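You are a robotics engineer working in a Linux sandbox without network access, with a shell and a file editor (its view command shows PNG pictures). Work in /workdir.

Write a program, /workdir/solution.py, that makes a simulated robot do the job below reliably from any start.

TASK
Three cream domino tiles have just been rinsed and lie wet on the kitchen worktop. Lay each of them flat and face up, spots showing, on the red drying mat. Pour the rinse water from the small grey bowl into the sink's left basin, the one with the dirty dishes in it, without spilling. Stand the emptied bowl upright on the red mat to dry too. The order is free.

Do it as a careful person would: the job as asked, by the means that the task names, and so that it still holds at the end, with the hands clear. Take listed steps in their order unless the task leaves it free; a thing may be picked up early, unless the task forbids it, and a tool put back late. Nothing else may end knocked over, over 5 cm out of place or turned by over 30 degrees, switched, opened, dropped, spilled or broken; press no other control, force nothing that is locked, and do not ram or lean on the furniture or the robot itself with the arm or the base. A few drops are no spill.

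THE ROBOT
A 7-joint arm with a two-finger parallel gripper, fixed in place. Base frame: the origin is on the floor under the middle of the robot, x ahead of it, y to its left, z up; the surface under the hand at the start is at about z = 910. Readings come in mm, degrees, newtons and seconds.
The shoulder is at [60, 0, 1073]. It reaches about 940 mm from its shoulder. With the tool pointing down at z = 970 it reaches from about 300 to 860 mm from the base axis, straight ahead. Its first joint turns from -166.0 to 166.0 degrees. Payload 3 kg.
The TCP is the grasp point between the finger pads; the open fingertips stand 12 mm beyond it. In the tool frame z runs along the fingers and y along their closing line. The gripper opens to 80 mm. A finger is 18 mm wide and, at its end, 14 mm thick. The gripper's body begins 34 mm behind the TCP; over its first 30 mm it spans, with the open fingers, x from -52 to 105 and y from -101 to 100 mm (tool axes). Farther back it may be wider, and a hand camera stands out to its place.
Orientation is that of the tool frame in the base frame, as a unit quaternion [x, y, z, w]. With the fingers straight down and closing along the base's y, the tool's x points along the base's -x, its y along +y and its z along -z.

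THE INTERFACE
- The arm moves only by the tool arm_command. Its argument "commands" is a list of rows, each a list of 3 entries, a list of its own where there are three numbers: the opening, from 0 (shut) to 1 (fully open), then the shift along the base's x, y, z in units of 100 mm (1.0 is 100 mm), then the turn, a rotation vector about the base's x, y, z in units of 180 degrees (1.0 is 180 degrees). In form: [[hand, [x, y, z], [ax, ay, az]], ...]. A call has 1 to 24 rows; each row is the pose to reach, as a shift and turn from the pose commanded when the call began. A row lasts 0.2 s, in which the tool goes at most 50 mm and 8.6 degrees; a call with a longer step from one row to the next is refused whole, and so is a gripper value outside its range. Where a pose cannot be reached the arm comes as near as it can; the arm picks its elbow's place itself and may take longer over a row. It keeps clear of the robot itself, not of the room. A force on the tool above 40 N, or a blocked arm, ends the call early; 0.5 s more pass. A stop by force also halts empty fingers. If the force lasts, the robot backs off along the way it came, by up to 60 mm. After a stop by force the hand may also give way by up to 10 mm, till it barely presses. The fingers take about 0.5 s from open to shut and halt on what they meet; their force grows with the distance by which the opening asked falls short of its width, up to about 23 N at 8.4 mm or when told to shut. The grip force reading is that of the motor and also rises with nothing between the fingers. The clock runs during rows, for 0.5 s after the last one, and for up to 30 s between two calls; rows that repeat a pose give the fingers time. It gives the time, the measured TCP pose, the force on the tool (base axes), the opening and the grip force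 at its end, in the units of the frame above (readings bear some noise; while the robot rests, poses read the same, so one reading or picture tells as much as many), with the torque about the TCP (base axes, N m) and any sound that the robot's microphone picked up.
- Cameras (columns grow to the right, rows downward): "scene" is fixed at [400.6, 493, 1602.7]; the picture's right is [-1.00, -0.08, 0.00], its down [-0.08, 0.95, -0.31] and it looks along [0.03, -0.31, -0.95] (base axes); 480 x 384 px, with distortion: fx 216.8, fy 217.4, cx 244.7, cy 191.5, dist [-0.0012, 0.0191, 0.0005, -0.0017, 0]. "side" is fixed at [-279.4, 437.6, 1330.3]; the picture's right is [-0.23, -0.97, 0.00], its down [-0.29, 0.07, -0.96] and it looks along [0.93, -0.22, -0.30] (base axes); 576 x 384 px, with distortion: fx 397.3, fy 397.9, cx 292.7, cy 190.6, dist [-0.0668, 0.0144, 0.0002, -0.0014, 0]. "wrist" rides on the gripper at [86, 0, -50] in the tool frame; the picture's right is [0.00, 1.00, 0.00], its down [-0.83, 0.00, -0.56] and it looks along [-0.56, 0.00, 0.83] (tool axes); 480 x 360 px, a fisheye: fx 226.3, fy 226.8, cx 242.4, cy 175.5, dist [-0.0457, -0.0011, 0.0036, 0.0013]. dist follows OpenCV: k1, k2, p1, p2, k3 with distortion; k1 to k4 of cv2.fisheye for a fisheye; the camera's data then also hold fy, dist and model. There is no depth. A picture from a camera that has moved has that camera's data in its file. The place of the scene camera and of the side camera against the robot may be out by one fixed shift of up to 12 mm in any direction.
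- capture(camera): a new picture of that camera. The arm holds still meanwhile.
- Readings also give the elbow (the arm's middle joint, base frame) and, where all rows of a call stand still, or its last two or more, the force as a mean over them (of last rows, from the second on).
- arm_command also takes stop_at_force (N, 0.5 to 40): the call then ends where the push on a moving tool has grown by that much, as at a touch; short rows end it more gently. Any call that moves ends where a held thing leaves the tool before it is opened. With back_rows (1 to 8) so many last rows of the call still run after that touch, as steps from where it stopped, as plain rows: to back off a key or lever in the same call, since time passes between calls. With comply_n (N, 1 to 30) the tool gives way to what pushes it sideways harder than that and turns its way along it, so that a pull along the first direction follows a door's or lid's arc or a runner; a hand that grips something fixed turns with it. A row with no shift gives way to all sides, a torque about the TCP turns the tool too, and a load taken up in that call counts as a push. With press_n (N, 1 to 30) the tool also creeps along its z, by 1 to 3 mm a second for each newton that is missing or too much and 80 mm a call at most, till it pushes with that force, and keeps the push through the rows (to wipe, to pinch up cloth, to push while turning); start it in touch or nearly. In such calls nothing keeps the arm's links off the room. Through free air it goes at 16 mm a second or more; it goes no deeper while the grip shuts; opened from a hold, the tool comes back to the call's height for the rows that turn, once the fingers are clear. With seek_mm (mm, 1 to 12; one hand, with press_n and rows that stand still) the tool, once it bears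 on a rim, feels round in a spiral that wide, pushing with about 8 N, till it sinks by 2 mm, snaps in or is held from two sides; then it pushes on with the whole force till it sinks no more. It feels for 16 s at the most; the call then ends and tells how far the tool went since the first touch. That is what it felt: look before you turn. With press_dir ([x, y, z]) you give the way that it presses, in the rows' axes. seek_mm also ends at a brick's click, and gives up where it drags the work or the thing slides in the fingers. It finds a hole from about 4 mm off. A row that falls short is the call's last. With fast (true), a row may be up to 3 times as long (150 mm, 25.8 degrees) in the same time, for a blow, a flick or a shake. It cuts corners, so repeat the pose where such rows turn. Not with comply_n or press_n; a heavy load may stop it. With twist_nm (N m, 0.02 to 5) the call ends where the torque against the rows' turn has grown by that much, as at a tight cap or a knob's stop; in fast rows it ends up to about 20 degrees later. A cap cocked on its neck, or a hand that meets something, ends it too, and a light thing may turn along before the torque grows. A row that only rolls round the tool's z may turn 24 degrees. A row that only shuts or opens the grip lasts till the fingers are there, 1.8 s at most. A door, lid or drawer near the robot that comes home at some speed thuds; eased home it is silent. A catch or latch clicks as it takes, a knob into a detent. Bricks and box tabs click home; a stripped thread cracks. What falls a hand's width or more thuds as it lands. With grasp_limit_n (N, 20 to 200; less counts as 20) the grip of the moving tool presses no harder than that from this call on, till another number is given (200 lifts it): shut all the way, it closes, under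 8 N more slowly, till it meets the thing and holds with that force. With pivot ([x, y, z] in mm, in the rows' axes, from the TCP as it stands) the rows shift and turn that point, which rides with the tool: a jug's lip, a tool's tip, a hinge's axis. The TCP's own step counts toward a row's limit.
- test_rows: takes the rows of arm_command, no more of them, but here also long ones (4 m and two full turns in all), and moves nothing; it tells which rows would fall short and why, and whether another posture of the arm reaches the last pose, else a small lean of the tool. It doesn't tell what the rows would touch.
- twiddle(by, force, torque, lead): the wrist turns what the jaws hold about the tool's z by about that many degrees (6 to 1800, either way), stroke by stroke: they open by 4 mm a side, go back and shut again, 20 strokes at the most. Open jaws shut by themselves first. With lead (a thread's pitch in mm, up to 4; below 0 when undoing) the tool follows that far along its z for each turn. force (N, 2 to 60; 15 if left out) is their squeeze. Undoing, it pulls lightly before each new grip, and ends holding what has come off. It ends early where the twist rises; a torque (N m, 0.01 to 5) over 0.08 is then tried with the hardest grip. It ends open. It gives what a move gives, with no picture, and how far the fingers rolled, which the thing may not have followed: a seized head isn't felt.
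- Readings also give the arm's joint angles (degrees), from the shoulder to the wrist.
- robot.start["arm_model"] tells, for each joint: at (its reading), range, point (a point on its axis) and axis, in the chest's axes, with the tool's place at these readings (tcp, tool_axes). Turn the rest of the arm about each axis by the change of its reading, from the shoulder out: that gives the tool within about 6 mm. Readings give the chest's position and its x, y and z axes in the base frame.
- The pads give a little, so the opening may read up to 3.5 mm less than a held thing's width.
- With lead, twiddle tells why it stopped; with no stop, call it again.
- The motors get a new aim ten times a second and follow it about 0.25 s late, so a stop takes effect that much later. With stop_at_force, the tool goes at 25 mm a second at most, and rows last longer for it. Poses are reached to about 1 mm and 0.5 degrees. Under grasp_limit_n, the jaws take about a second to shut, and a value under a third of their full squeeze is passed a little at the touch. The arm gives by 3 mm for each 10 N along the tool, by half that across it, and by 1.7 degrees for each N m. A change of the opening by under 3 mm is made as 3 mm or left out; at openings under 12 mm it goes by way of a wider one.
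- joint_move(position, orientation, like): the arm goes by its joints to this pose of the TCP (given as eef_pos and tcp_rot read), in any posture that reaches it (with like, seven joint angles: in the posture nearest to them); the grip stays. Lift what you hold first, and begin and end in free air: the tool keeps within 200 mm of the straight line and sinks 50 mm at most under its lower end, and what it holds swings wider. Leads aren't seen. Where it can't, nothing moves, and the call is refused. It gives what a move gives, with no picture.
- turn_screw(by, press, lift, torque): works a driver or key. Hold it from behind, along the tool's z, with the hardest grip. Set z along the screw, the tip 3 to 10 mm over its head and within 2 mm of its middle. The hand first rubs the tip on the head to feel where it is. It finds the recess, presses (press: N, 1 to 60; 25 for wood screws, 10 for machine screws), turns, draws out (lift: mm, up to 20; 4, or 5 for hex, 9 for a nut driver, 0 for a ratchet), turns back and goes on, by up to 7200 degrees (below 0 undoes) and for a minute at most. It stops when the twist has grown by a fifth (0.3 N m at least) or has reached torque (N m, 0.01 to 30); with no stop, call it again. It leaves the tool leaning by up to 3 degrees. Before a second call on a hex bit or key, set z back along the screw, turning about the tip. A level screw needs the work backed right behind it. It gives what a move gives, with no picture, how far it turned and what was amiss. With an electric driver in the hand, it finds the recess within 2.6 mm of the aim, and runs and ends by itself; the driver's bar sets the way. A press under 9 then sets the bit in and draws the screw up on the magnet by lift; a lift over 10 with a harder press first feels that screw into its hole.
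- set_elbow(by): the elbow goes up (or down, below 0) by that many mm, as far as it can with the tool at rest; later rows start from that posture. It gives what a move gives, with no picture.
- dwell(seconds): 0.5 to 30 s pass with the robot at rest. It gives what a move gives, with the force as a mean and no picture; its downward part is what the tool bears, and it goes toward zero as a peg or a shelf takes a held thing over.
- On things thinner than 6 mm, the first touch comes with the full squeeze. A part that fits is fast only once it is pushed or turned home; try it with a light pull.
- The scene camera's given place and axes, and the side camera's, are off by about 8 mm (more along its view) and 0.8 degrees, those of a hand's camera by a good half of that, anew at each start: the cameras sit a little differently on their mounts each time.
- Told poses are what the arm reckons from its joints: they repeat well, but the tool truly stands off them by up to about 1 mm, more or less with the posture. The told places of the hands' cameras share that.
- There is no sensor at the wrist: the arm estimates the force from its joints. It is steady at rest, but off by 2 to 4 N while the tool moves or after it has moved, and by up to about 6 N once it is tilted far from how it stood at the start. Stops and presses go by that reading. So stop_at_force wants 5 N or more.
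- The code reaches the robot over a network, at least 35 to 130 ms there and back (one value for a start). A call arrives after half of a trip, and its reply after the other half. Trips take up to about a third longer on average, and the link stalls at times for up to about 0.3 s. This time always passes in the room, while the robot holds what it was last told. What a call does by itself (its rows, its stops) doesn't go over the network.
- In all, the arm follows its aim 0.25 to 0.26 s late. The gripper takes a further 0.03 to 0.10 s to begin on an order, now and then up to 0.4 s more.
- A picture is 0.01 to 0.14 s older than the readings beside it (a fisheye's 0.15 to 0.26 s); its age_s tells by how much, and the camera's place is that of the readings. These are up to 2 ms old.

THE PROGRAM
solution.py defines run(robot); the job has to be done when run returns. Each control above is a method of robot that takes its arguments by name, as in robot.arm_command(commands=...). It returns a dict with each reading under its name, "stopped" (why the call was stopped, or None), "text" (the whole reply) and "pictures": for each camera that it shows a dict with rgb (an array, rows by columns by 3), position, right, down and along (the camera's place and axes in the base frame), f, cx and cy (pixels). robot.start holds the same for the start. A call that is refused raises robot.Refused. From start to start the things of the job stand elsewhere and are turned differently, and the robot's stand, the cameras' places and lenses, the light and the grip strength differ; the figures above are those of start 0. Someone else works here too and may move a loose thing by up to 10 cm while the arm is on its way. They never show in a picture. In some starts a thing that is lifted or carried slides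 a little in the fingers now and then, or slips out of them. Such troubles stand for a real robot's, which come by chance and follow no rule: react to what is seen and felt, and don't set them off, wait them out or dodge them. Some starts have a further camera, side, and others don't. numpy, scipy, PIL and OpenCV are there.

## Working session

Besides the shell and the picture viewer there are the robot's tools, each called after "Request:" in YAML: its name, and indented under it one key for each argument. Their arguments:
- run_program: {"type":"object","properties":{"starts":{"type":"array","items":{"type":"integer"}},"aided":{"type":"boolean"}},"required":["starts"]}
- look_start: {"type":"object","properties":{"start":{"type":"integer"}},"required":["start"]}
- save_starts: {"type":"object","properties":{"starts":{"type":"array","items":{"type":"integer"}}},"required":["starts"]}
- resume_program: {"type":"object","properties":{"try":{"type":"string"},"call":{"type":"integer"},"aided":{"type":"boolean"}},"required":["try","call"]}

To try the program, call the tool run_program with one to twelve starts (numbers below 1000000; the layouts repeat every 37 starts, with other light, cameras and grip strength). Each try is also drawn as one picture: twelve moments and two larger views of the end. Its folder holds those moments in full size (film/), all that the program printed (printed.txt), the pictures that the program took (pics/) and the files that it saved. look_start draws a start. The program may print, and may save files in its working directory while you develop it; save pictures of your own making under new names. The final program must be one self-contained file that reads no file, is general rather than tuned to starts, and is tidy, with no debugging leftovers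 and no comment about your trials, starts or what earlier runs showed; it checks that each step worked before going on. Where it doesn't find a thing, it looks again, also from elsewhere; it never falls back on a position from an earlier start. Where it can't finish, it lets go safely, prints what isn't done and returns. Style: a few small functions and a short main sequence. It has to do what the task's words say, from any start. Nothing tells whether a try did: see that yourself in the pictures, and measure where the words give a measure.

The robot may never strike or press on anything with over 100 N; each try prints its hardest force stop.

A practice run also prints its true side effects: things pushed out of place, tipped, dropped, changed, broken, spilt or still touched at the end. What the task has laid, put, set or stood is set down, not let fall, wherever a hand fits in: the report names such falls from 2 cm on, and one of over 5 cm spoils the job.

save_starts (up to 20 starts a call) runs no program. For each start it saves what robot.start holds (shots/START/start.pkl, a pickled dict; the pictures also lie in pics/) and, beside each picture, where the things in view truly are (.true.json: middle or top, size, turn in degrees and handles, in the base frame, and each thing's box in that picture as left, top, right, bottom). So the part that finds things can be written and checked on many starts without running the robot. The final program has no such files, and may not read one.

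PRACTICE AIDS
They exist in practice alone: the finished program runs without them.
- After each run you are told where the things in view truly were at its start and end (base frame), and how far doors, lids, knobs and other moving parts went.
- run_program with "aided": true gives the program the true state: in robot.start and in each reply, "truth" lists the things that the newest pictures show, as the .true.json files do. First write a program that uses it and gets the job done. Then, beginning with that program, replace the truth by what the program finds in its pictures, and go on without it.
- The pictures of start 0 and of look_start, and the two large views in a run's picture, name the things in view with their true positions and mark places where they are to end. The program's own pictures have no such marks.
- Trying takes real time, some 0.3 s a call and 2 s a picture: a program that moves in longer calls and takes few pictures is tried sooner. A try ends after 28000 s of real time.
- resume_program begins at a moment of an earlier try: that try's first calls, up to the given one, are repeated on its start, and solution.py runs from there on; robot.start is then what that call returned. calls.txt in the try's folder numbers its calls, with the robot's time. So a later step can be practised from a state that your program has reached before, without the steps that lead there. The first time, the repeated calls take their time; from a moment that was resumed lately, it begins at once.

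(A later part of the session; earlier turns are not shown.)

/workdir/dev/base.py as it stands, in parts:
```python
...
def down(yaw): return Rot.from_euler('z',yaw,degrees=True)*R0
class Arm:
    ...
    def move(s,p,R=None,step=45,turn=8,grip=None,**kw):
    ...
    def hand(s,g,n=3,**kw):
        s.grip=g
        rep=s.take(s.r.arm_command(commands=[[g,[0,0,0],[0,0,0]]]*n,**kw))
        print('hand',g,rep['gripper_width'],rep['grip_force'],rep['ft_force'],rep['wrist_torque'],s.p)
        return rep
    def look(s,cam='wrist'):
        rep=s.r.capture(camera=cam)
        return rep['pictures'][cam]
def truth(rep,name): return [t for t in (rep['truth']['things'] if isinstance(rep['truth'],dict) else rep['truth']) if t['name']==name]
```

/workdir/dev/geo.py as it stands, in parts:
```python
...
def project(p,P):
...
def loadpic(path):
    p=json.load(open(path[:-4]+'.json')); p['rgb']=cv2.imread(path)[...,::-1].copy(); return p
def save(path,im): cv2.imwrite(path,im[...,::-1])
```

Request:
run_program:
  starts: [0]
  aided: true

```text
start 0: the program ran to its end; ended at 33 s after 34 calls; force stops 0; side effects: none; picture: runs/002_start0/film.png
truly, at the start (base frame, mm): domino middle [414.0, 393.0, 914.0], turned 45.0 degrees; drying mat middle [770.0, 300.0, 912.0], turned 180.0 degrees; domino middle [489.0, 505.0, 914.0], turned 180.0 degrees; domino middle [455.0, 644.0, 914.0], turned -167.0 degrees; small bowl middle [445.0, 257.0, 937.0], turned -44.0 degrees; left sink bowl middle [665.0, -80.0, 810.0], turned -90.0 degrees
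truly, at the end (base frame, mm): domino middle [414.0, 393.0, 914.0], turned 45.0 degrees; drying mat middle [770.0, 300.0, 912.0], turned 180.0 degrees; domino middle [489.0, 505.0, 914.0], turned 180.0 degrees; domino middle [455.0, 644.0, 914.0], turned -167.0 degrees; small bowl middle [445.0, 257.0, 937.0], turned -44.0 degrees; left sink bowl middle [665.0, -80.0, 810.0], turned -90.0 degrees; disposal switch middle [397.0, 340.0, 767.0], turned to -25.0 degrees (shut -25.0, open 25.0)
truly, parts that move: disposal switch turns from -25 (shut) to 25 (open) degrees: -25 at the start, -25 to -25 on the way, -25 at the end; container cupboard drawer slides from 0 (shut) to 420 (open) mm: 0 at the start, 0 to 0 on the way, 0 at the end; speaker louder key slides from 0 (shut) to 2 (open) mm: -0 at the start, -0 to -0 on the way, -0 at the end; faucet spout turns from -50 (shut) to 50 (open) degrees: 41 at the start, 41 to 41 on the way, 41 at the end
None F [0.5, -2.6, -2.0] T [-0.13, -0.03, -0.24] w 80.0 j [-67.2, -71.3, 86.5, 93.1, 32.4, 103.3, 103.4] t 11.3
move [ 445.  387. 1010.] -> [ 444.9  387.8 1010.1] rot err 0.4 None F [0.4, -1.5, -1.3] T [-0.16, -0.28, -0.11] w 80.0 j [-67.3, -73.3, 89.5, 94.7, 34.5, 101.0, 104.5] t 12.1
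move [ 445.  387. 1100.] -> [ 445.3  387.7 1100.5] rot err 0.5 None F [1.0, -0.5, -1.3] T [0.01, 0.1, -0.24] w 80.0 j [-49.9, -35.3, 81.4, 113.6, 35.8, 75.5, 19.2] t 15.3
move [ 414.  393. 1050.] -> [ 413.9  391.8 1049.4] rot err 0.7 None F [0.1, -0.3, -1.4] T [-0.02, 0.07, 0.03] w 80.0 j [-45.0, -37.5, 82.2, 121.7, 40.4, 70.1, 19.3] t 16.3
move [414. 393. 980.] -> [414.6 393.1 980.1] rot err 0.3 None F [-0.5, 0.2, 0.0] T [0.01, -0.01, -0.01] w 80.0 j [-50.7, -38.7, 92.1, 125.5, 45.3, 62.0, 16.5] t 17.3
move [ 414.  393. 1050.] -> [ 413.8  393.9 1050.5] rot err 0.3 None F [0.3, 0.3, -1.5] T [-0.09, -0.04, -0.17] w 80.0 j [-44.9, -37.2, 82.5, 121.4, 39.5, 69.7, 19.5] t 18.3
move [ 489.  505. 1050.] -> [ 488.8  504.9 1049.2] rot err 0.6 None F [0.4, -0.5, -1.2] T [0.14, -0.14, -0.11] w 80.0 j [-77.1, -45.0, 107.2, 90.0, 43.3, 78.3, 25.2] t 19.5
move [489. 505. 980.] -> [489.4 504.5 979.8] rot err 0.8 None F [0.4, 0.0, 0.4] T [-0.26, -0.04, -0.17] w 80.0 j [-77.3, -48.4, 110.8, 95.7, 48.4, 70.2, 22.6] t 20.5
move [ 489.  505. 1050.] -> [ 488.5  504.8 1050.6] rot err 0.3 None F [0.8, -0.2, -0.4] T [-0.02, 0.03, -0.08] w 80.0 j [-76.7, -45.1, 106.7, 90.3, 43.7, 78.1, 25.0] t 21.7
move [ 455.  644. 1050.] -> [ 454.9  644.2 1049.8] rot err 0.3 None F [0.4, -0.2, -1.0] T [-0.2, -0.04, -0.09] w 80.0 j [-91.5, -58.1, 116.9, 55.2, 49.0, 89.2, 41.4] t 23.0
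move [455. 644. 980.] -> [455.2 644.1 980. ] rot err 0.4 None F [-0.5, 0.4, -0.9] T [0.09, -0.2, 0.0] w 80.0 j [-88.2, -60.8, 117.9, 63.8, 51.8, 81.3, 38.3] t 24.0
move [ 455.  644. 1050.] -> [ 455.3  643.7 1050.1] rot err 0.1 None F [-0.7, -0.5, 0.2] T [-0.1, -0.06, -0.01] w 80.0 j [-91.0, -58.2, 116.0, 55.9, 49.8, 89.2, 40.9] t 25.0
move [ 500  -50 1150] -> [ 500.   -50.3 1150.2] rot err 0.3 None F [0.9, -0.1, -0.5] T [-0.23, 0.02, -0.09] w 80.0 j [-54.8, -28.8, 40.7, 128.2, 19.2, 75.2, -23.0] t 28.8
move [ 450  300 1200] -> [ 449.2  300.5 1199.9] rot err 0.5 None F [0.2, 0.4, -1.7] T [-0.08, -0.25, -0.17] w 80.0 j [-5.0, -38.5, 42.5, 139.7, 1.7, 37.3, 37.5] t 32.0
move [ 400  450 1200] -> [ 400.4  450.7 1199.9] rot err 0.2 None F [-1.0, 0.1, -1.6] T [-0.18, -0.3, -0.19] w 80.0 j [-13.2, -30.0, 64.1, 122.2, -6.4, 46.4, 57.5] t 33.4
```

```bash
cd /workdir/runs/002_start0; ls . pics; head -c 6000 printed.txt; head -20 calls.txt
```

```text
.:
calls.txt
film
film.png
pics
printed.txt
solution.py

pics:
000_scene.json
000_scene.png
000_side.json
000_side.png
000_wrist.json
000_wrist.png
002_wrist.json
002_wrist.png
004_wrist.json
004_wrist.png
006_wrist.json
006_wrist.png
010_wrist.json
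010_wrist.png
013_wrist.json
013_wrist.png
017_wrist.json
017_wrist.png
019_wrist.json
019_wrist.png
022_wrist.json
022_wrist.png
025_wrist.json
025_wrist.png
028_wrist.json
028_wrist.png
030_wrist.json
030_wrist.png
034_wrist.json
034_wrist.png
036_wrist.json
036_wrist.png
038_wrist.json
038_wrist.png
[{'name': 'domino', 'centre': [414.0, 393.0, 914.0], 'size': [24.0, 48.0, 8.0], 'yaw': 45.0, 'tilt': 0, 'foot_top_z': [910.0, 918.0]}, {'name': 'drying mat', 'centre': [770.0, 300.0, 912.0], 'size': [420.0, 330.0, 4.0], 'yaw': 180.0, 'tilt': 0, 'foot_top_z': [910.0, 914.0]}, {'name': 'domino', 'centre': [489.0, 505.0, 914.0], 'size': [24.0, 48.0, 8.0], 'yaw': 180.0, 'tilt': 0, 'foot_top_z': [910.0, 918.0]}, {'name': 'domino', 'centre': [455.0, 644.0, 914.0], 'size': [24.0, 48.0, 8.0], 'yaw': -167.0, 'tilt': 0, 'foot_top_z': [910.0, 918.0]}, {'name': 'small bowl', 'centre': [445.0, 257.0, 937.0], 'size': [120.0, 120.0, 53.0], 'yaw': -44.0, 'tilt': 0, 'foot_top_z': [910.0, 963.0]}, {'name': 'left sink bowl', 'centre': [665.0, -80.0, 810.0], 'size': [376.0, 380.0, 200.0], 'yaw': -90.0, 'tilt': 0, 'foot_top_z': [710.0, 910.0]}]
move [ 400  300 1200] -> [ 400.   299.5 1199.9] rot err 0.3 None F [0.3, 0.7, -0.9] T [-0.28, 0.05, -0.22] w 80.0 j [49.9, -19.6, -7.3, 120.3, -2.3, 79.2, 43.4] t 1.4
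dict_keys(['stopped', 'text', 'time', 'eef_pos', 'tcp_rot', 'ft_force', 'wrist_torque', 'gripper_width', 'grip_force', 'joint angles', 'elbow', "joints allow a turn about the tool's z of", 'chest position', 'chest axes', 'truth', 'pictures']) dict_keys([])
time: 1.4
eef_pos: [400.0, 299.5, 1199.9]
tcp_rot: [0.0, 1.0, 0.002, -0.002]
ft_force: [0.3, 0.7, -0.9]
wrist_torque: [-0.28, 0.05, -0.22]
gripper_width: 80.0
grip_force: 0.0
joint angles: [49.9, -19.6, -7.3, 120.3, -2.3, 79.2, 43.4]
elbow: [49.0, -29.0, 1398.1]
joints allow a turn about the tool's z of: [80.0, -300.0]
chest position: [0.0, -0.1, 1073.1]
chest axes: [[1.0, 0.0, 0.0], [0.0, 1.0, 0.0], [0.0, 0.0, 1.0]]
dict_keys(['stopped', 'text', 'taken', 'truth', 'pictures'])
taken
move [ 465.  257. 1100.] -> [ 465.4  257.7 1100.1] rot err 0.2 None F [-0.1, 0.3, -0.6] T [-0.3, -0.06, -0.06] w 80.0 j [45.7, -13.1, -12.5, 128.4, -2.9, 64.4, 34.8] t 2.6
move [ 475.  257. 1020.] -> [ 475.   256.9 1019.9] rot err 0.3 None F [-0.4, 0.3, -1.2] T [-0.01, -0.07, -0.18] w 80.0 j [44.7, -6.8, -12.6, 134.3, -2.4, 52.3, 33.6] t 3.6
move [ 445.  387. 1040.] -> [ 444.9  387.4 1039.8] rot err 0.3 None F [-0.6, 0.4, -0.7] T [-0.12, -0.16, -0.14] w 80.0 j [-61.9, -66.4, 83.5, 105.1, 46.0, 93.8, 101.3] t 9.3
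move [ 445.  387. 1000.] -> [444.4 386.9 999.9] rot err 0.4 None F [0.7, -0.1, -1.8] T [-0.17, 0.08, -0.08] w 80.0 j [-61.5, -68.0, 86.9, 108.0, 48.5, 89.9, 100.9] t 10.1
move [ 445.  387. 1050.] -> [ 445.1  386.  1050. ] rot err 0.4 None F [0.5, -2.6, -2.0] T [-0.13, -0.03, -0.24] w 80.0 j [-67.2, -71.3, 86.5, 93.1, 32.4, 103.3, 103.4] t 11.3
move [ 445.  387. 1010.] -> [ 444.9  387.8 1010.1] rot err 0.4 None F [0.4, -1.5, -1.3] T [-0.16, -0.28, -0.11] w 80.0 j [-67.3, -73.3, 89.5, 94.7, 34.5, 101.0, 104.5] t 12.1
move [ 445.  387. 1100.] -> [ 445.3  387.7 1100.5] rot err 0.5 None F [1.0, -0.5, -1.3] T [0.01, 0.1, -0.24] w 80.0 j [-49.9, -35.3, 81.4, 113.6, 35.8, 75.5, 19.2] t 15.3
move [ 414.  393. 1050.] -> [ 413.9  391.8 1049.4] rot err 0.7 None F [0.1, -0.3, -1.4] T [-0.02, 0.07, 0.03] w 80.0 j [-45.0, -37.5, 82.2, 121.7, 40.4, 70.1, 19.3] t 16.3
move [414. 393. 980.] -> [414.6 393.1 980.1] rot err 0.3 None F [-0.5, 0.2, 0.0] T [0.01, -0.01, -0.01] w 80.0 j [-50.7, -38.7, 92.1, 125.5, 45.3, 62.0, 16.5] t 17.3
move [ 414.  393. 1050.] -> [ 413.8  393.9 1050.5] rot err 0.3 None F [0.3, 0.3, -1.5] T [-0.09, -0.04, -0.17] w 80.0 j [-44.9, -37.2, 82.5, 121.4, 39.5, 69.7, 19.5] t 18.3
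move [ 489.  505. 1050.] -> [ 488.8  504.9 1049.2] rot err 0.6 None F [0.4, -0.5, -1.2] T [0.14, -0.14, -0.11] w 80.0 j [-77.1, -45.0, 107.2, 90.0, 43.3, 78.3, 25.2] t 19.5
move [489. 505. 980.] -> [489.4 504.5 979.8] rot err 0.8 None F [0.4, 0.0, 0.4] T [-0.26, -0.04, -0.17] w 80.0 j [-77.3, -48.4, 110.8, 95.7, 48.4, 70.2, 22.6] t 20.5
move [ 489.  505. 1050.] -> [ 488.5  504.8 1050.6] rot err 0.3 None F [0.8, -0.2, -0.4] T [-0.02, 0.03, -0.08] w 80.0 j [-76.7, -45.1, 106.7, 90.3, 43.7, 78.1, 25.0] t 21.7
move [ 455.  644. 1050.] -> [ 454.9  644.2 1049.8] rot err 0.3 None F [0.4, -0.2, -1.0] T [-0.2, -0.04, -0.09] w 80.0 j [-91.5, -58.1, 116.9, 55.2, 49.0, 89.2, 41.4] t 23.0
move [455. 644. 980.] -> [455.2 644.1 980. ] rot err 0.4 None F [-0.5, 0.4, -0.9] T [0.09, -0.2, 0.0] w 80.0 j [-88.2, -60.8, 117.9, 63.8, 51.8, 81.3, 38.3] t 24.0
move [ 455.  644. 1050.] -> [ 455.3  643.7 1050.1] rot err 0.1 None F [-0.7, -0.5, 0.2] T [-0.1, -0.06, -0.01] w 80.0 j [-91.0, -58.2, 116.0, 55.9, 49.8, 89.2, 40.9] t 25.0
move [ 500  -50 1150] -> [ 500.   -50.3 1150.2] rot err 0.3 None F [0.9, -0.1, -0.5] T [-0.23, 0.02, -0.09] w 80.0 j [-54.8, -28.8, 40.7, 128.2, 19.2, 75.2, -23.0] t 28.8
move [ 450  300 1200] -> [ 449.2  300.5 1199.9] rot err 0.5 None F [0.2, 0.4, -1.7] T [-0.08, -0.25, -0.17] w 80.0 j [-5.0, -38.5, 42.5, 139.7, 1.7, 37.3, 37.5] t 32.0
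move [ 400  450 1200] -> [ 400.4  450.7 1199.9] rot err 0.2 None F [-1.0, 0.1, -1.6] T [-0.18, -0.3, -0.19] w 80.0 j [-13.2, -30.0, 64.1, 122.2, -6.4, 46.4, 57.5] t 33.4
1 1.4 s arm_command
2 1.4 s capture
3 2.6 s arm_command
4 2.6 s capture
5 3.6 s arm_command
6 3.6 s capture
7 9.3 s arm_command
8 10.1 s arm_command
9 10.2 s capture
10 11.3 s arm_command
11 12.1 s arm_command
12 12.1 s capture
13 15.3 s arm_command
14 16.3 s arm_command
15 16.3 s capture
16 17.3 s arm_command
17 17.4 s capture
18 18.3 s arm_command
19 19.5 s arm_command
20 19.5 s capture
```

View /workdir/runs/002_start0/film.png

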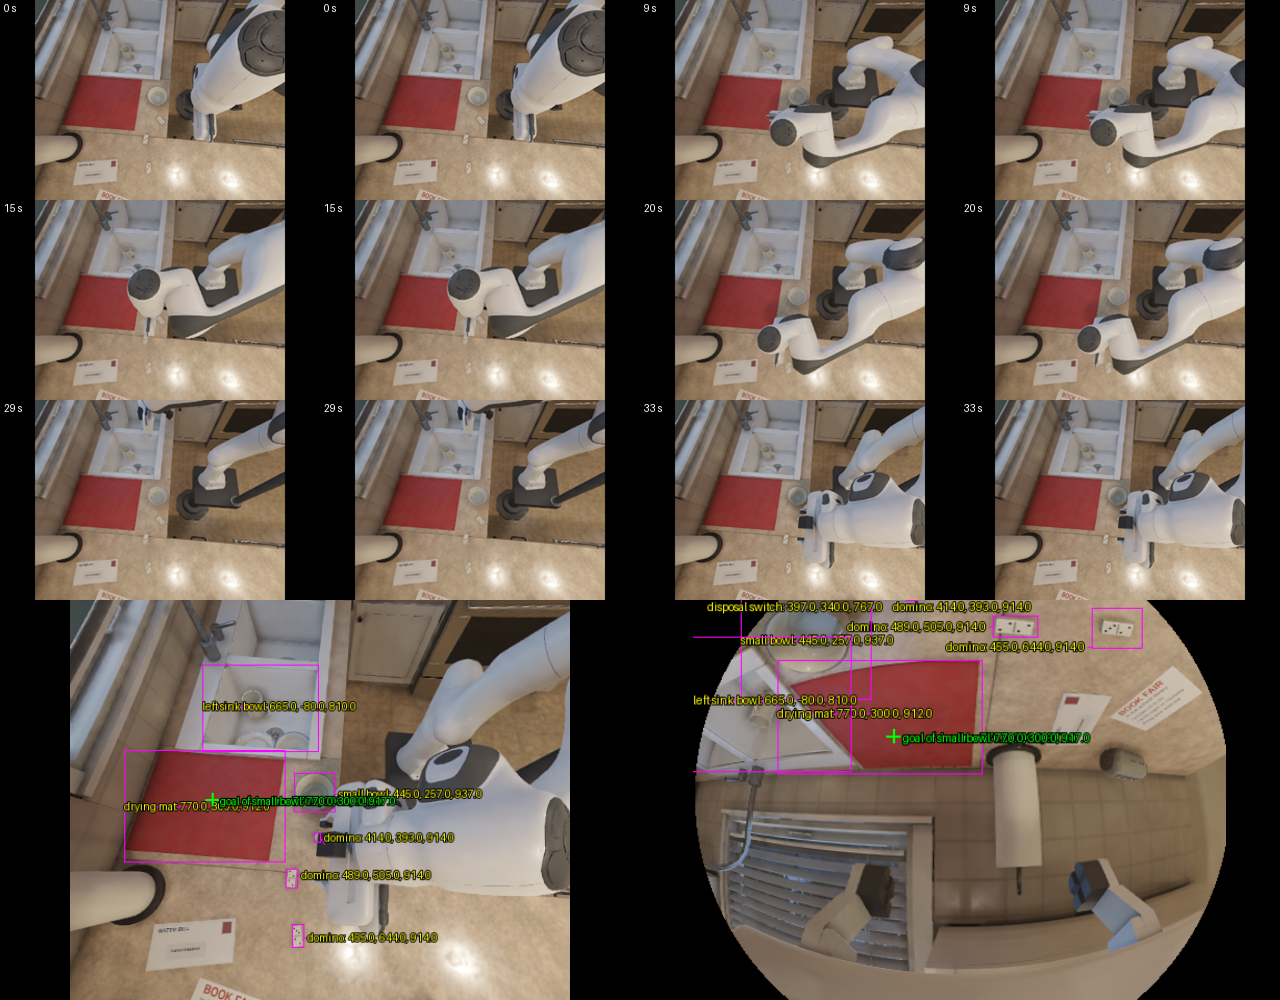

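```bash
cd /workdir/dev; cat > mont.py <<'E'
import sys,cv2,numpy as np
# mont.py out cols scale files...
out,cols,sc=sys.argv[1],int(sys.argv[2]),float(sys.argv[3])
ims=[]
for f in sys.argv[4:]:
    im=cv2.resize(cv2.imread(f),None,fx=sc,fy=sc,interpolation=cv2.INTER_CUBIC if sc>1 else cv2.INTER_AREA)
    cv2.putText(im,f.split('/')[-1][:-4],(3,14),0,0.5,(0,255,255),1); ims.append(im)
h=max(i.shape[0] for i in ims); w=max(i.shape[1] for i in ims)
M=np.zeros((h*((len(ims)+cols-1)//cols),w*cols,3),np.uint8)
for k,i in enumerate(ims): M[k//cols*h:k//cols*h+i.shape[0],k%cols*w:k%cols*w+i.shape[1]]=i
cv2.imwrite(out,M)
E
cd ../runs/002_start0/pics; python3 /workdir/dev/mont.py /tmp/a.png 3 1.3 004_wrist.png 006_wrist.png 010_wrist.png 013_wrist.png 017_wrist.png 019_wrist.png 028_wrist.png 030_wrist.png 034_wrist.png
```

```text
(no output)
```

View /tmp/a.png

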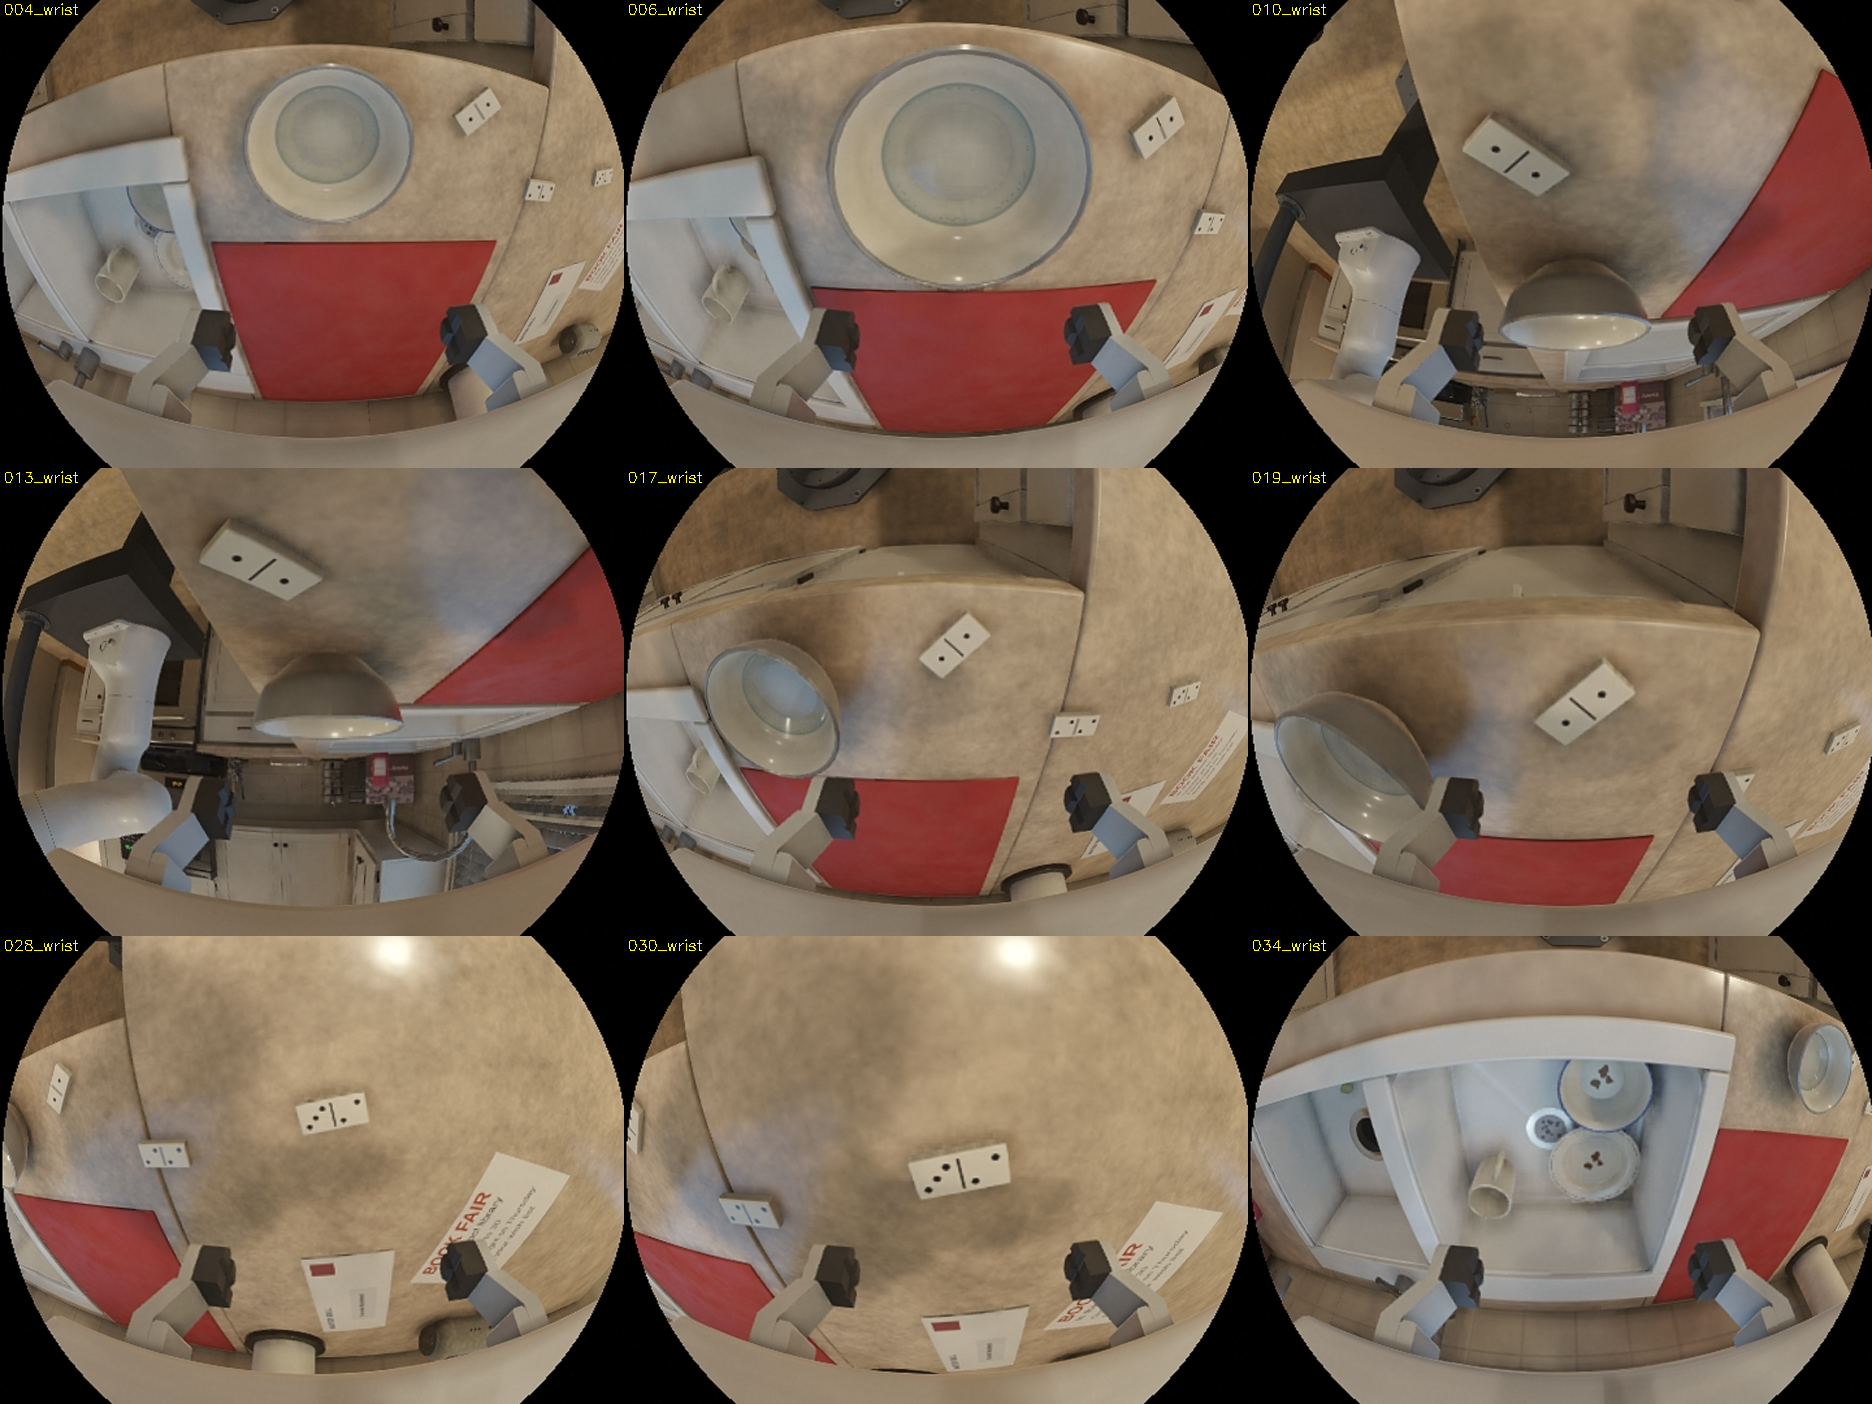

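```bash
cd /workdir/dev; python3 -c "
from geo import *
out=[]
for n in ('013','010'):
    p=loadpic(f'../runs/002_start0/pics/{n}_wrist.png'); print(p['position'])
    s=0.15
    Z,X=np.meshgrid(np.arange(985,895,-s),np.arange(365,525,s),indexing='ij')
    uv=project(p,np.stack([X,np.full_like(X,257+12),Z],-1)).astype(np.float32)
    im=cv2.remap(p['rgb'],uv[...,0],uv[...,1],cv2.INTER_CUBIC)
    im=np.clip(im*1.6,0,255).astype(np.uint8)
    for z in range(900,985,10): cv2.line(im,(0,int((985-z)/s)),(2000,int((985-z)/s)),(0,255,0),1); cv2.putText(im,str(z),(0,int((985-z)/s)),0,.5,(255,255,0))
    for x in range(365,525,10): cv2.line(im,(int((x-365)/s),0),(int((x-365)/s),2000),(0,255,0),1); cv2.putText(im,str(x-445),(int((x-365)/s),12),0,.5,(255,255,0))
    out.append(im)
save('/tmp/a.png',out[0])
"
```

```text
[444.8, 486.8, 992.4]
[443.3, 485.8, 1018.1]
```

View /tmp/a.png

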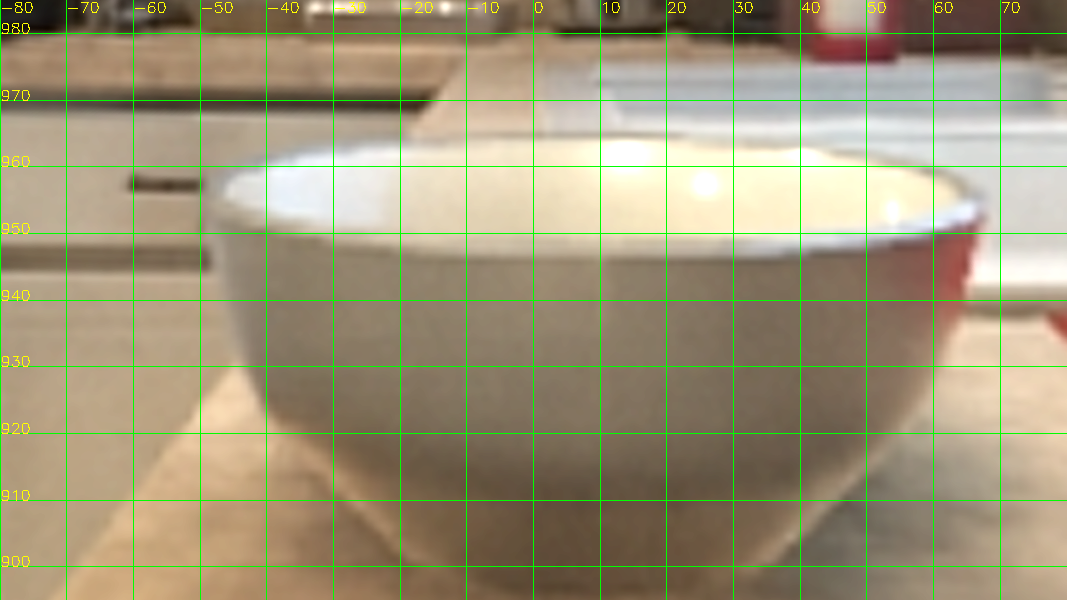

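```bash
cd /workdir/dev; cat > e2.py <<'E'
def rx(a): return Rot.from_euler('x',a,degrees=True)
def run(robot):
    a=Arm(robot)
    a.move([400,300,1200],down(0)); 
    T=robot.capture(camera='wrist')
    B=np.array(truth(T,'small bowl')[0]['centre']); M=np.array(truth(T,'drying mat')[0]['centre']); S=np.array(truth(T,'left sink bowl')[0]['centre'])
    Ds=truth(T,'domino')
    print(robot.test_rows(commands=[[1,[2.94,2.7,-2.77],[0,0,0]]]))
    print(robot.test_rows(commands=[[1,[1,1,-2],[0,0,0]]]))
    R=rx(15)*down(0); z=R.apply([0,0,1]); print('tool z',z)
    g=np.array([B[0],B[1]-54.5,949])
    a.move(g-z*60,R,grip=0.4); a.look()
    a.move(g,R,step=10); a.look()
    a.hand(0,4,); a.look(); a.look('side')
    a.move(g+[0,0,35],R,step=5); a.look(); a.look('side'); print(robot.dwell(seconds=1)['text'])
    lip=np.array([0,114.5,14])
    L=np.array([S[0]-70,S[1]-20,998])
    a.move(L-lip,R,step=15); a.look(); a.look('side')
    for t in range(10,111,10):
        Q=rx(-t)
        a.move(L-[0,0,min(t,70)*1.0]-Q.apply(lip),Q*R,step=10,turn=2.5); a.look(); a.look('side')
    for t in (70,35,0):
        Q=rx(-t)
        a.move(L-[0,0,min(t,70)*1.0]-Q.apply(lip),Q*R,step=20,turn=5)
    P=np.array([M[0]-120,M[1]-85-54.5,953])
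    a.move(P+[0,0,31],R,step=25); a.look()
    a.move(P+[0,0,-6],R,step=4,stop_at_force=6); a.look()
    a.hand(0.4); a.move(a.p-z*70,R,step=20); a.look()
    for k,D in enumerate(Ds):
        c=np.array(D['centre']); yaw=(D['yaw']+90+20)%180-20
        R=down(yaw)
        a.move([c[0],c[1],1030],R,grip=0.6); a.move([c[0],c[1],935],R); a.look()
        a.move([c[0],c[1],918],R,step=3,stop_at_force=6); a.move(a.p+[0,0,1.5]); a.look()
        a.hand(0,3); a.look()
        a.move([c[0],c[1],960],R,step=15); a.look()
        q=np.array([M[0]-165+55*k,M[1]+105,960]); R=down(90)
        a.move([q[0],q[1],1000],R,step=30); a.move(q-[0,0,22],R); a.move(q-[0,0,40],R,step=3,stop_at_force=6)
        a.hand(0.5); a.move([q[0],q[1],1030],R); a.look()
E
cat base.py e2.py > ../solution.py
```

```text
(no output)
```

Request:
run_program:
  starts: [0]
  aided: true

```text
start 0: the program ran to its end; ended at 103 s after 110 calls; force stops 1, the hardest at 58 N; side effects: none; picture: runs/003_start0/film.png
truly, at the start (base frame, mm): domino middle [414.0, 393.0, 914.0], turned 45.0 degrees; drying mat middle [770.0, 300.0, 912.0], turned 180.0 degrees; domino middle [489.0, 505.0, 914.0], turned 180.0 degrees; domino middle [455.0, 644.0, 914.0], turned -167.0 degrees; small bowl middle [445.0, 257.0, 937.0], turned -44.0 degrees; left sink bowl middle [665.0, -80.0, 810.0], turned -90.0 degrees
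truly, at the end (base frame, mm): domino middle [605.0, 405.0, 918.0], turned 0.0 degrees; drying mat middle [770.0, 300.0, 912.0], turned 180.0 degrees; domino middle [660.0, 405.0, 918.0], turned -180.0 degrees; domino middle [716.0, 404.0, 918.0], turned -179.0 degrees; small bowl middle [632.0, 128.0, 949.0], turned -44.0 degrees; left sink bowl middle [665.0, -80.0, 810.0], turned -90.0 degrees; paper towel roll middle [905.0, 575.0, 1059.0], turned 180.0 degrees; paper towel holder middle [905.0, 575.0, 1077.0], turned 180.0 degrees; water bill middle [720.0, 680.0, 911.0], turned -172.0 degrees; disposal switch middle [397.0, 340.0, 767.0], turned to -25.0 degrees (shut -25.0, open 25.0)
truly, parts that move: disposal switch turns from -25 (shut) to 25 (open) degrees: -25 at the start, -25 to -25 on the way, -25 at the end; faucet spout turns from -50 (shut) to 50 (open) degrees: 41 at the start, 41 to 41 on the way, 41 at the end; faucet lever turns from 0 (shut) to 30 (open) degrees: -0 at the start, -0 to -0 on the way, -0 at the end; container cupboard drawer slides from 0 (shut) to 420 (open) mm: 0 at the start, 0 to 0 on the way, 0 at the end; speaker louder key slides from 0 (shut) to 2 (open) mm: -0 at the start, -0 to -0 on the way, -0 at the end
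move [660. 405. 920.] -> [659.6 405.  927.3] rot err 0.2 stopped in row 6: the force on the tool changed by as much as was asked; the commanded pose now lies on the row's line, as far along as the tool got F [0.0, -0.1, 0.5] T [0.01, 0.0, -0.07] w 23.2 j [52.3, 42.3, -24.4, 81.2, 18.6, 60.5, -65.8] t 82.4
hand 0.5 40.2 0.1 [-0.2, 0.0, 0.3] [0.01, -0.02, -0.07] [659.7 405.  927.4]
move [ 660.  405. 1030.] -> [ 660.2  404.9 1029.4] rot err 0.4 None F [0.1, 0.1, -1.0] T [-0.1, -0.01, -0.02] w 40.2 j [51.4, 36.8, -24.7, 74.6, 15.2, 71.9, -63.2] t 84.8
move [ 455.  644. 1030.] -> [ 455.3  643.4 1030.5] rot err 0.2 None F [0.1, 0.0, 0.0] T [-0.15, -0.04, -0.24] w 48.2 j [68.4, 43.4, -16.4, 61.6, 11.5, 76.2, -49.4] t 87.0
move [455. 644. 935.] -> [454.5 644.1 934.9] rot err 0.2 None F [-0.6, 0.3, 0.0] T [-0.13, 0.12, -0.06] w 48.2 j [69.7, 47.4, -16.9, 69.2, 13.7, 65.3, -50.8] t 88.3
move [455. 644. 918.] -> [455.2 644.5 922.3] rot err 0.2 stopped in row 6: the force on the tool changed by as much as was asked; the commanded pose now lies on the row's line, as far along as the tool got F [-0.1, 0.0, 1.2] T [-0.23, -0.19, -0.12] w 48.2 j [69.4, 48.3, -16.5, 69.4, 13.7, 64.1, -50.8] t 90.4
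move [455. 644. 924.] -> [454.8 644.9 923.4] rot err 0.5 None F [-0.2, 0.8, 0.1] T [-0.23, -0.32, -0.24] w 48.2 j [69.4, 48.5, -16.5, 68.7, 13.5, 64.8, -50.6] t 91.3
hand 0 23.2 22.6 [0.1, 0.7, 0.0] [-0.21, -0.43, -0.34] [455.  644.6 923.5]
move [455. 644. 960.] -> [455.1 643.3 960.2] rot err 0.2 None F [-1.2, -0.6, -0.8] T [0.15, -0.07, -0.24] w 23.2 j [69.1, 45.8, -16.4, 67.9, 12.7, 67.9, -50.3] t 93.9
move [ 715.  405. 1000.] -> [714.4 406.4 999.8] rot err 0.2 None F [0.2, 0.3, -0.4] T [-0.08, -0.13, -0.15] w 23.2 j [43.3, 49.6, -20.8, 56.2, 16.3, 76.6, -64.3] t 97.0
move [715. 405. 938.] -> [715.8 404.2 938.2] rot err 0.2 None F [0.4, 0.8, 0.1] T [-0.21, -0.04, -0.07] w 23.2 j [43.3, 51.7, -19.6, 61.6, 16.5, 69.1, -65.0] t 97.9
move [715. 405. 920.] -> [715.4 404.4 927.4] rot err 0.2 stopped in row 7: the force on the tool changed by as much as was asked; the commanded pose now lies on the row's line, as far along as the tool got F [0.5, 0.3, 0.9] T [-0.15, 0.15, -0.16] w 23.2 j [44.6, 52.7, -21.7, 62.0, 18.5, 68.4, -66.2] t 99.9
hand 0.5 40.2 0.1 [0.6, 0.6, -0.1] [-0.12, 0.12, -0.17] [715.4 404.4 927.4]
move [ 715.  405. 1030.] -> [ 714.7  404.7 1029.6] rot err 0.3 None F [-0.8, -1.3, -0.5] T [0.15, -0.02, -0.14] w 40.2 j [42.8, 49.4, -21.3, 52.3, 15.9, 80.7, -64.2] t 102.8
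```

```bash
cd /workdir/runs/003_start0; head -52 printed.txt | cut -c1-420; ls pics/*.png | tr '\n' ' '
```

```text
move [ 400  300 1200] -> [ 399.8  299.9 1199.2] rot err 0.3 None F [0.5, 0.6, -0.9] T [-0.21, 0.03, -0.22] w 80.0 j [49.9, -19.6, -7.3, 120.4, -2.3, 79.1, 43.5] t 1.4
{'stopped': None, 'text': 'would fall short: row 1 (row 1: the arm is stretched; short by 62.0 mm and 0.0 degrees; no clear posture reaches the last pose from here)', 'would fall short': 'row 1 (row 1: the arm is stretched; short by 62.0 mm and 0.0 degrees; no clear posture reaches the last pose from here)', 'truth': [{'name': 'domino', 'centre': [414.0, 393.0, 914.0], 'size': [24.0, 48.0, 8.0], 'yaw': 45.0, 'tilt': 
{'stopped': None, 'text': 'every row is in reach', 'every row is in reach': '', 'truth': [{'name': 'domino', 'centre': [414.0, 393.0, 914.0], 'size': [24.0, 48.0, 8.0], 'yaw': 45.0, 'tilt': 0, 'foot_top_z': [910.0, 918.0]}, {'name': 'drying mat', 'centre': [770.0, 300.0, 912.0], 'size': [420.0, 330.0, 4.0], 'yaw': 180.0, 'tilt': 0, 'foot_top_z': [910.0, 914.0]}, {'name': 'domino', 'centre': [489.0, 505.0, 914.0], 'si
tool z [ 0.          0.25881905 -0.96592583]
move [ 445.  187. 1007.] -> [ 444.9  186.8 1007.5] rot err 0.2 None F [-0.2, 2.3, -0.2] T [-0.16, -0.05, 0.06] w 32.0 j [47.7, -20.2, -25.8, 150.6, 7.5, 42.0, 17.4] t 3.3
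move [445. 202. 949.] -> [445.7 203.2 949.1] rot err 0.4 None F [-0.1, 1.1, 1.2] T [0.07, 0.02, -0.06] w 32.0 j [51.8, -11.0, -27.1, 152.2, 15.7, 32.2, 11.9] t 5.3
hand 0 3.8 22.8 [0.1, 2.1, 1.7] [0.04, -0.12, -0.05] [445.7 203.3 949.6]
move [445. 202. 984.] -> [444.7 202.1 983.5] rot err 0.1 None F [-0.3, 0.5, -3.0] T [-0.28, 0.11, -0.11] w 3.8 j [49.2, -16.0, -25.2, 151.0, 11.2, 37.9, 16.0] t 9.0
time: 10.7
eef_pos: [444.8, 202.1, 983.6]
tcp_rot: [0.0, 0.992, 0.13, -0.001]
ft_force: [-0.2, 0.7, -2.9]
mean force: [-0.29, 0.73, -2.74]
wrist_torque: [-0.28, 0.11, -0.11]
gripper_width: 3.8
grip_force: 23.3
joint angles: [49.2, -15.9, -25.2, 151.0, 11.2, 37.9, 16.0]
elbow: [77.0, -34.0, 1397.0]
chest position: [0.0, -0.1, 1073.1]
chest axes: [[1.0, 0.0, 0.0], [0.0, 1.0, 0.0], [0.0, 0.0, 1.0]]
move [ 595. -214.  984.] -> [ 594.9 -213.9  984.4] rot err 0.1 None F [-0.3, 1.3, -2.6] T [-0.11, -0.21, 0.05] w 3.8 j [23.3, 21.9, -53.4, 111.8, 33.4, 66.9, -45.9] t 18.0
move [ 595. -215.  994.] -> [ 594.9 -216.1  994.7] rot err 0.7 None F [0.3, 0.4, -3.6] T [-0.07, 0.03, -0.05] w 3.8 j [30.2, 19.1, -57.2, 115.0, 24.6, 59.4, -39.3] t 19.5
move [ 595. -212. 1004.] -> [ 594.8 -211.  1003.9] rot err 0.5 None F [0.0, -0.2, -3.9] T [-0.15, -0.17, 0.04] w 3.8 j [41.4, 17.3, -64.7, 119.4, 13.6, 51.7, -30.5] t 21.1
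move [ 595. -206. 1013.] -> [ 595.4 -207.5 1013.1] rot err 0.3 None F [0.2, -0.7, -3.7] T [-0.14, 0.06, -0.21] w 3.8 j [50.4, 17.3, -71.2, 121.8, 3.4, 47.6, -21.6] t 22.6
move [ 595. -197. 1021.] -> [ 594.8 -196.3 1020.6] rot err 0.2 None F [0.0, -0.5, -4.4] T [-0.06, -0.28, -0.21] w 3.8 j [61.6, 20.3, -79.7, 124.7, -5.7, 44.2, -12.2] t 24.3
move [ 595. -184. 1027.] -> [ 594.2 -184.7 1027.1] rot err 0.2 None F [-0.9, -1.0, -4.4] T [-0.03, -0.4, -0.09] w 3.5 j [69.4, 28.1, -85.2, 126.7, -9.1, 42.4, -6.6] t 25.8
move [ 595. -169. 1030.] -> [ 595.7 -168.5 1029.6] rot err 0.3 None F [0.3, -2.1, -4.0] T [-0.23, -0.15, -0.31] w 3.5 j [73.5, 36.7, -86.6, 127.8, -11.9, 41.7, -0.9] t 27.3
move [ 595. -152. 1031.] -> [ 594.4 -152.8 1030.9] rot err 0.2 None F [0.8, -2.7, -4.3] T [-0.31, -0.18, -0.17] w 3.5 j [76.9, 45.3, -87.1, 128.9, -14.3, 41.8, 4.5] t 28.8
move [ 595. -134. 1038.] -> [ 595.5 -134.1 1038.6] rot err 0.4 None F [0.4, -1.8, -4.0] T [-0.38, -0.23, -0.23] w 3.5 j [79.9, 53.1, -87.1, 128.7, -16.8, 43.7, 8.9] t 30.3
move [ 595. -114. 1042.] -> [ 595.  -114.  1042.6] rot err 0.2 None F [1.7, -2.9, -4.7] T [-0.28, -0.15, -0.43] w 3.5 j [82.3, 61.5, -86.1, 128.1, -19.1, 46.9, 13.6] t 32.0
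move [ 595.  -94. 1043.] -> [ 595.   -93.7 1043.4] rot err 0.1 None F [0.5, -3.7, -5.6] T [-0.51, -0.11, -0.32] w 3.5 j [84.0, 69.2, -84.5, 126.8, -21.3, 50.7, 17.6] t 33.5
move [ 595.  -74. 1040.] -> [ 595.1  -73.6 1039.6] rot err 0.3 None F [1.2, -4.1, -6.6] T [-0.64, -0.37, -0.44] w 3.5 j [85.3, 76.5, -82.3, 125.2, -23.6, 54.7, 21.1] t 35.0
move [ 595. -152. 1031.] -> [ 594.8 -152.4 1030.9] rot err 0.2 None F [-0.1, -1.1, -4.4] T [-0.35, -0.1, -0.2] w 3.5 j [77.0, 45.4, -87.1, 129.0, -14.2, 41.5, 4.2] t 37.4
move [ 595. -202. 1017.] -> [ 595.1 -201.3 1017.2] rot err 0.2 None F [-0.3, -0.7, -3.3] T [0.02, 0.07, 0.03] w 3.5 j [56.5, 18.2, -75.8, 123.4, -2.0, 45.6, -16.2] t 39.6
move [ 595. -214.  984.] -> [ 595.6 -214.9  983.9] rot err 0.4 None F [-0.1, 0.0, -2.1] T [-0.05, -0.03, -0.15] w 3.5 j [22.3, 22.0, -52.4, 111.3, 33.2, 67.2, -45.9] t 41.8
move [650. 160. 984.] -> [635.2  23.6 995.8] rot err 1.2 stopped in row 13: the force on the tool passed its limit at 58 N (the readings are from after the stop); the commanded pose is now the measured one F [0.2, -4.2, 0.7] T [0.03, 0.13, -0.27] w 3.8 j [44.5, 14.3, -47.9, 117.2, 29.4, 57.4, -19.6] t 44.7
move [650. 160. 947.] -> [640.4  70.3 980.7] rot err 0.6 stopped in row 16: the force on the tool changed by as much as was asked; the commanded pose now lies on the row's line, as far along as the tool got F [-0.1, 0.8, 0.6] T [0.05, -0.12, 0.06] w 3.8 j [45.5, 16.3, -44.3, 117.0, 32.5, 54.8, -16.9] t 48.5
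hand 0.4 31.8 0.0 [-0.1, 0.4, -0.2] [-0.22, 0.06, -0.06] [640.5  70.1 979.1]
move [ 640.   52. 1047.] -> [ 640.2   51.4 1046.7] rot err 0.4 None F [-0.3, -0.2, 0.5] T [-0.05, 0.18, -0.17] w 31.8 j [45.1, 10.5, -46.3, 113.0, 25.2, 62.6, -13.0] t 51.3
move [ 414.  393. 1030.] -> [ 414.5  394.  1030.1] rot err 0.3 None F [-0.2, -1.4, 0.2] T [0.33, -0.04, -0.07] w 47.8 j [66.1, -0.5, -18.1, 125.4, -0.2, 55.1, -87.3] t 55.3
move [414. 393. 935.] -> [413.9 392.3 934.6] rot err 0.3 None F [-0.4, -1.1, -0.7] T [-0.21, -0.05, -0.03] w 47.8 j [70.7, 8.5, -22.8, 130.7, 5.1, 41.8, -90.5] t 56.4
move [414. 393. 918.] -> [414.2 393.1 922.4] rot err 0.3 stopped in row 6: the force on the tool changed by as much as was asked; the commanded pose now lies on the row's line, as far along as the tool got F [-0.5, -0.4, 0.1] T [-0.02, -0.09, -0.05] w 47.8 j [70.3, 9.9, -22.3, 131.1, 5.5, 39.7, -90.6] t 58.5
move [414. 393. 924.] -> [414.3 393.  923.6] rot err 0.0 None F [-0.1, -0.7, -0.5] T [0.12, -0.03, -0.11] w 47.8 j [70.4, 9.7, -22.3, 131.1, 5.3, 39.8, -90.5] t 59.2
hand 0 23.2 23.0 [0.0, -0.4, -0.8] [0.1, -0.02, -0.12] [414.3 393.1 923.6]
move [414. 393. 960.] -> [413.2 392.7 960.5] rot err 0.3 None F [-0.5, -0.6, -0.9] T [-0.01, -0.11, -0.08] w 23.2 j [70.1, 5.5, -22.2, 129.8, 3.1, 45.2, -89.4] t 61.9
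move [ 605.  405. 1000.] -> [605.6 405.4 999.7] rot err 0.1 None F [1.1, 0.0, -1.1] T [-0.11, 0.1, -0.16] w 23.2 j [60.6, 29.5, -29.0, 91.9, 15.5, 62.5, -62.5] t 64.1
move [605. 405. 938.] -> [604.7 404.3 938. ] rot err 0.2 None F [-0.4, 0.1, -1.1] T [-0.15, -0.06, -0.09] w 23.2 j [58.9, 33.3, -26.5, 95.0, 17.4, 55.9, -63.7] t 65.3
move [605. 405. 920.] -> [605.2 405.  927.7] rot err 0.2 stopped in row 6: the force on the tool changed by as much as was asked; the commanded pose now lies on the row's line, as far along as the tool got F [-0.4, 0.3, 0.1] T [-0.07, 0.2, -0.02] w 23.2 j [58.5, 34.3, -25.9, 95.0, 17.7, 55.0, -63.8] t 67.0
hand 0.5 40.2 0.0 [0.0, 0.2, -0.4] [-0.04, 0.22, -0.01] [605.2 405.  927.7]
move [ 605.  405. 1030.] -> [ 604.5  404.7 1029.6] rot err 0.2 None F [-1.4, -0.6, -1.4] T [0.0, -0.1, -0.17] w 40.2 j [58.7, 27.1, -26.8, 90.2, 12.9, 65.6, -60.9] t 69.5
move [ 489.  505. 1030.] -> [ 488.9  505.7 1029.6] rot err 0.4 None F [0.4, 0.6, -0.1] T [-0.3, -0.04, -0.19] w 48.2 j [71.0, 23.8, -24.9, 94.6, 10.5, 63.8, -46.6] t 70.9
move [489. 505. 935.] -> [489.3 504.6 936.4] rot err 0.3 None F [0.4, -1.7, -0.3] T [0.0, 0.02, -0.32] w 48.2 j [70.2, 30.1, -23.5, 99.6, 14.7, 53.4, -49.4] t 72.1
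pics/000_scene.png pics/000_side.png pics/000_wrist.png pics/002_wrist.png pics/006_wrist.png pics/009_wrist.png pics/011_wrist.png pics/012_side.png pics/014_wrist.png pics/015_side.png pics/021_wrist.png pics/022_side.png pics/024_wrist.png pics/025_side.png pics/028_wrist.png pics/029_side.png pics/031_wrist.png pics/032_side.png pics/034_wrist.png pics/035_side.png pics/037_wrist.png pics/038_side.png pics/041_wrist.png pics/042_side.png pics/044_wrist.png pics/045_side.png pics/047_wrist.png pics/048_side.png pics/050_wrist.png pics/051_side.png pics/054_wrist.png pics/055_side.png pics/057_wrist.png pics/058_side.png pics/065_wrist.png pics/067_wrist.png pics/071_wrist.png pics/075_wrist.png pics/078_wrist.png pics/081_wrist.png pics/083_wrist.png pics/090_wrist.png pics/094_wrist.png pics/097_wrist.png pics/099_wrist.png pics/102_wrist.png pics/109_wrist.png pics/112_wrist.png pics/116_wrist.png pics/118_wrist.png pics/120_wrist.png pics/128_wrist.png 
```

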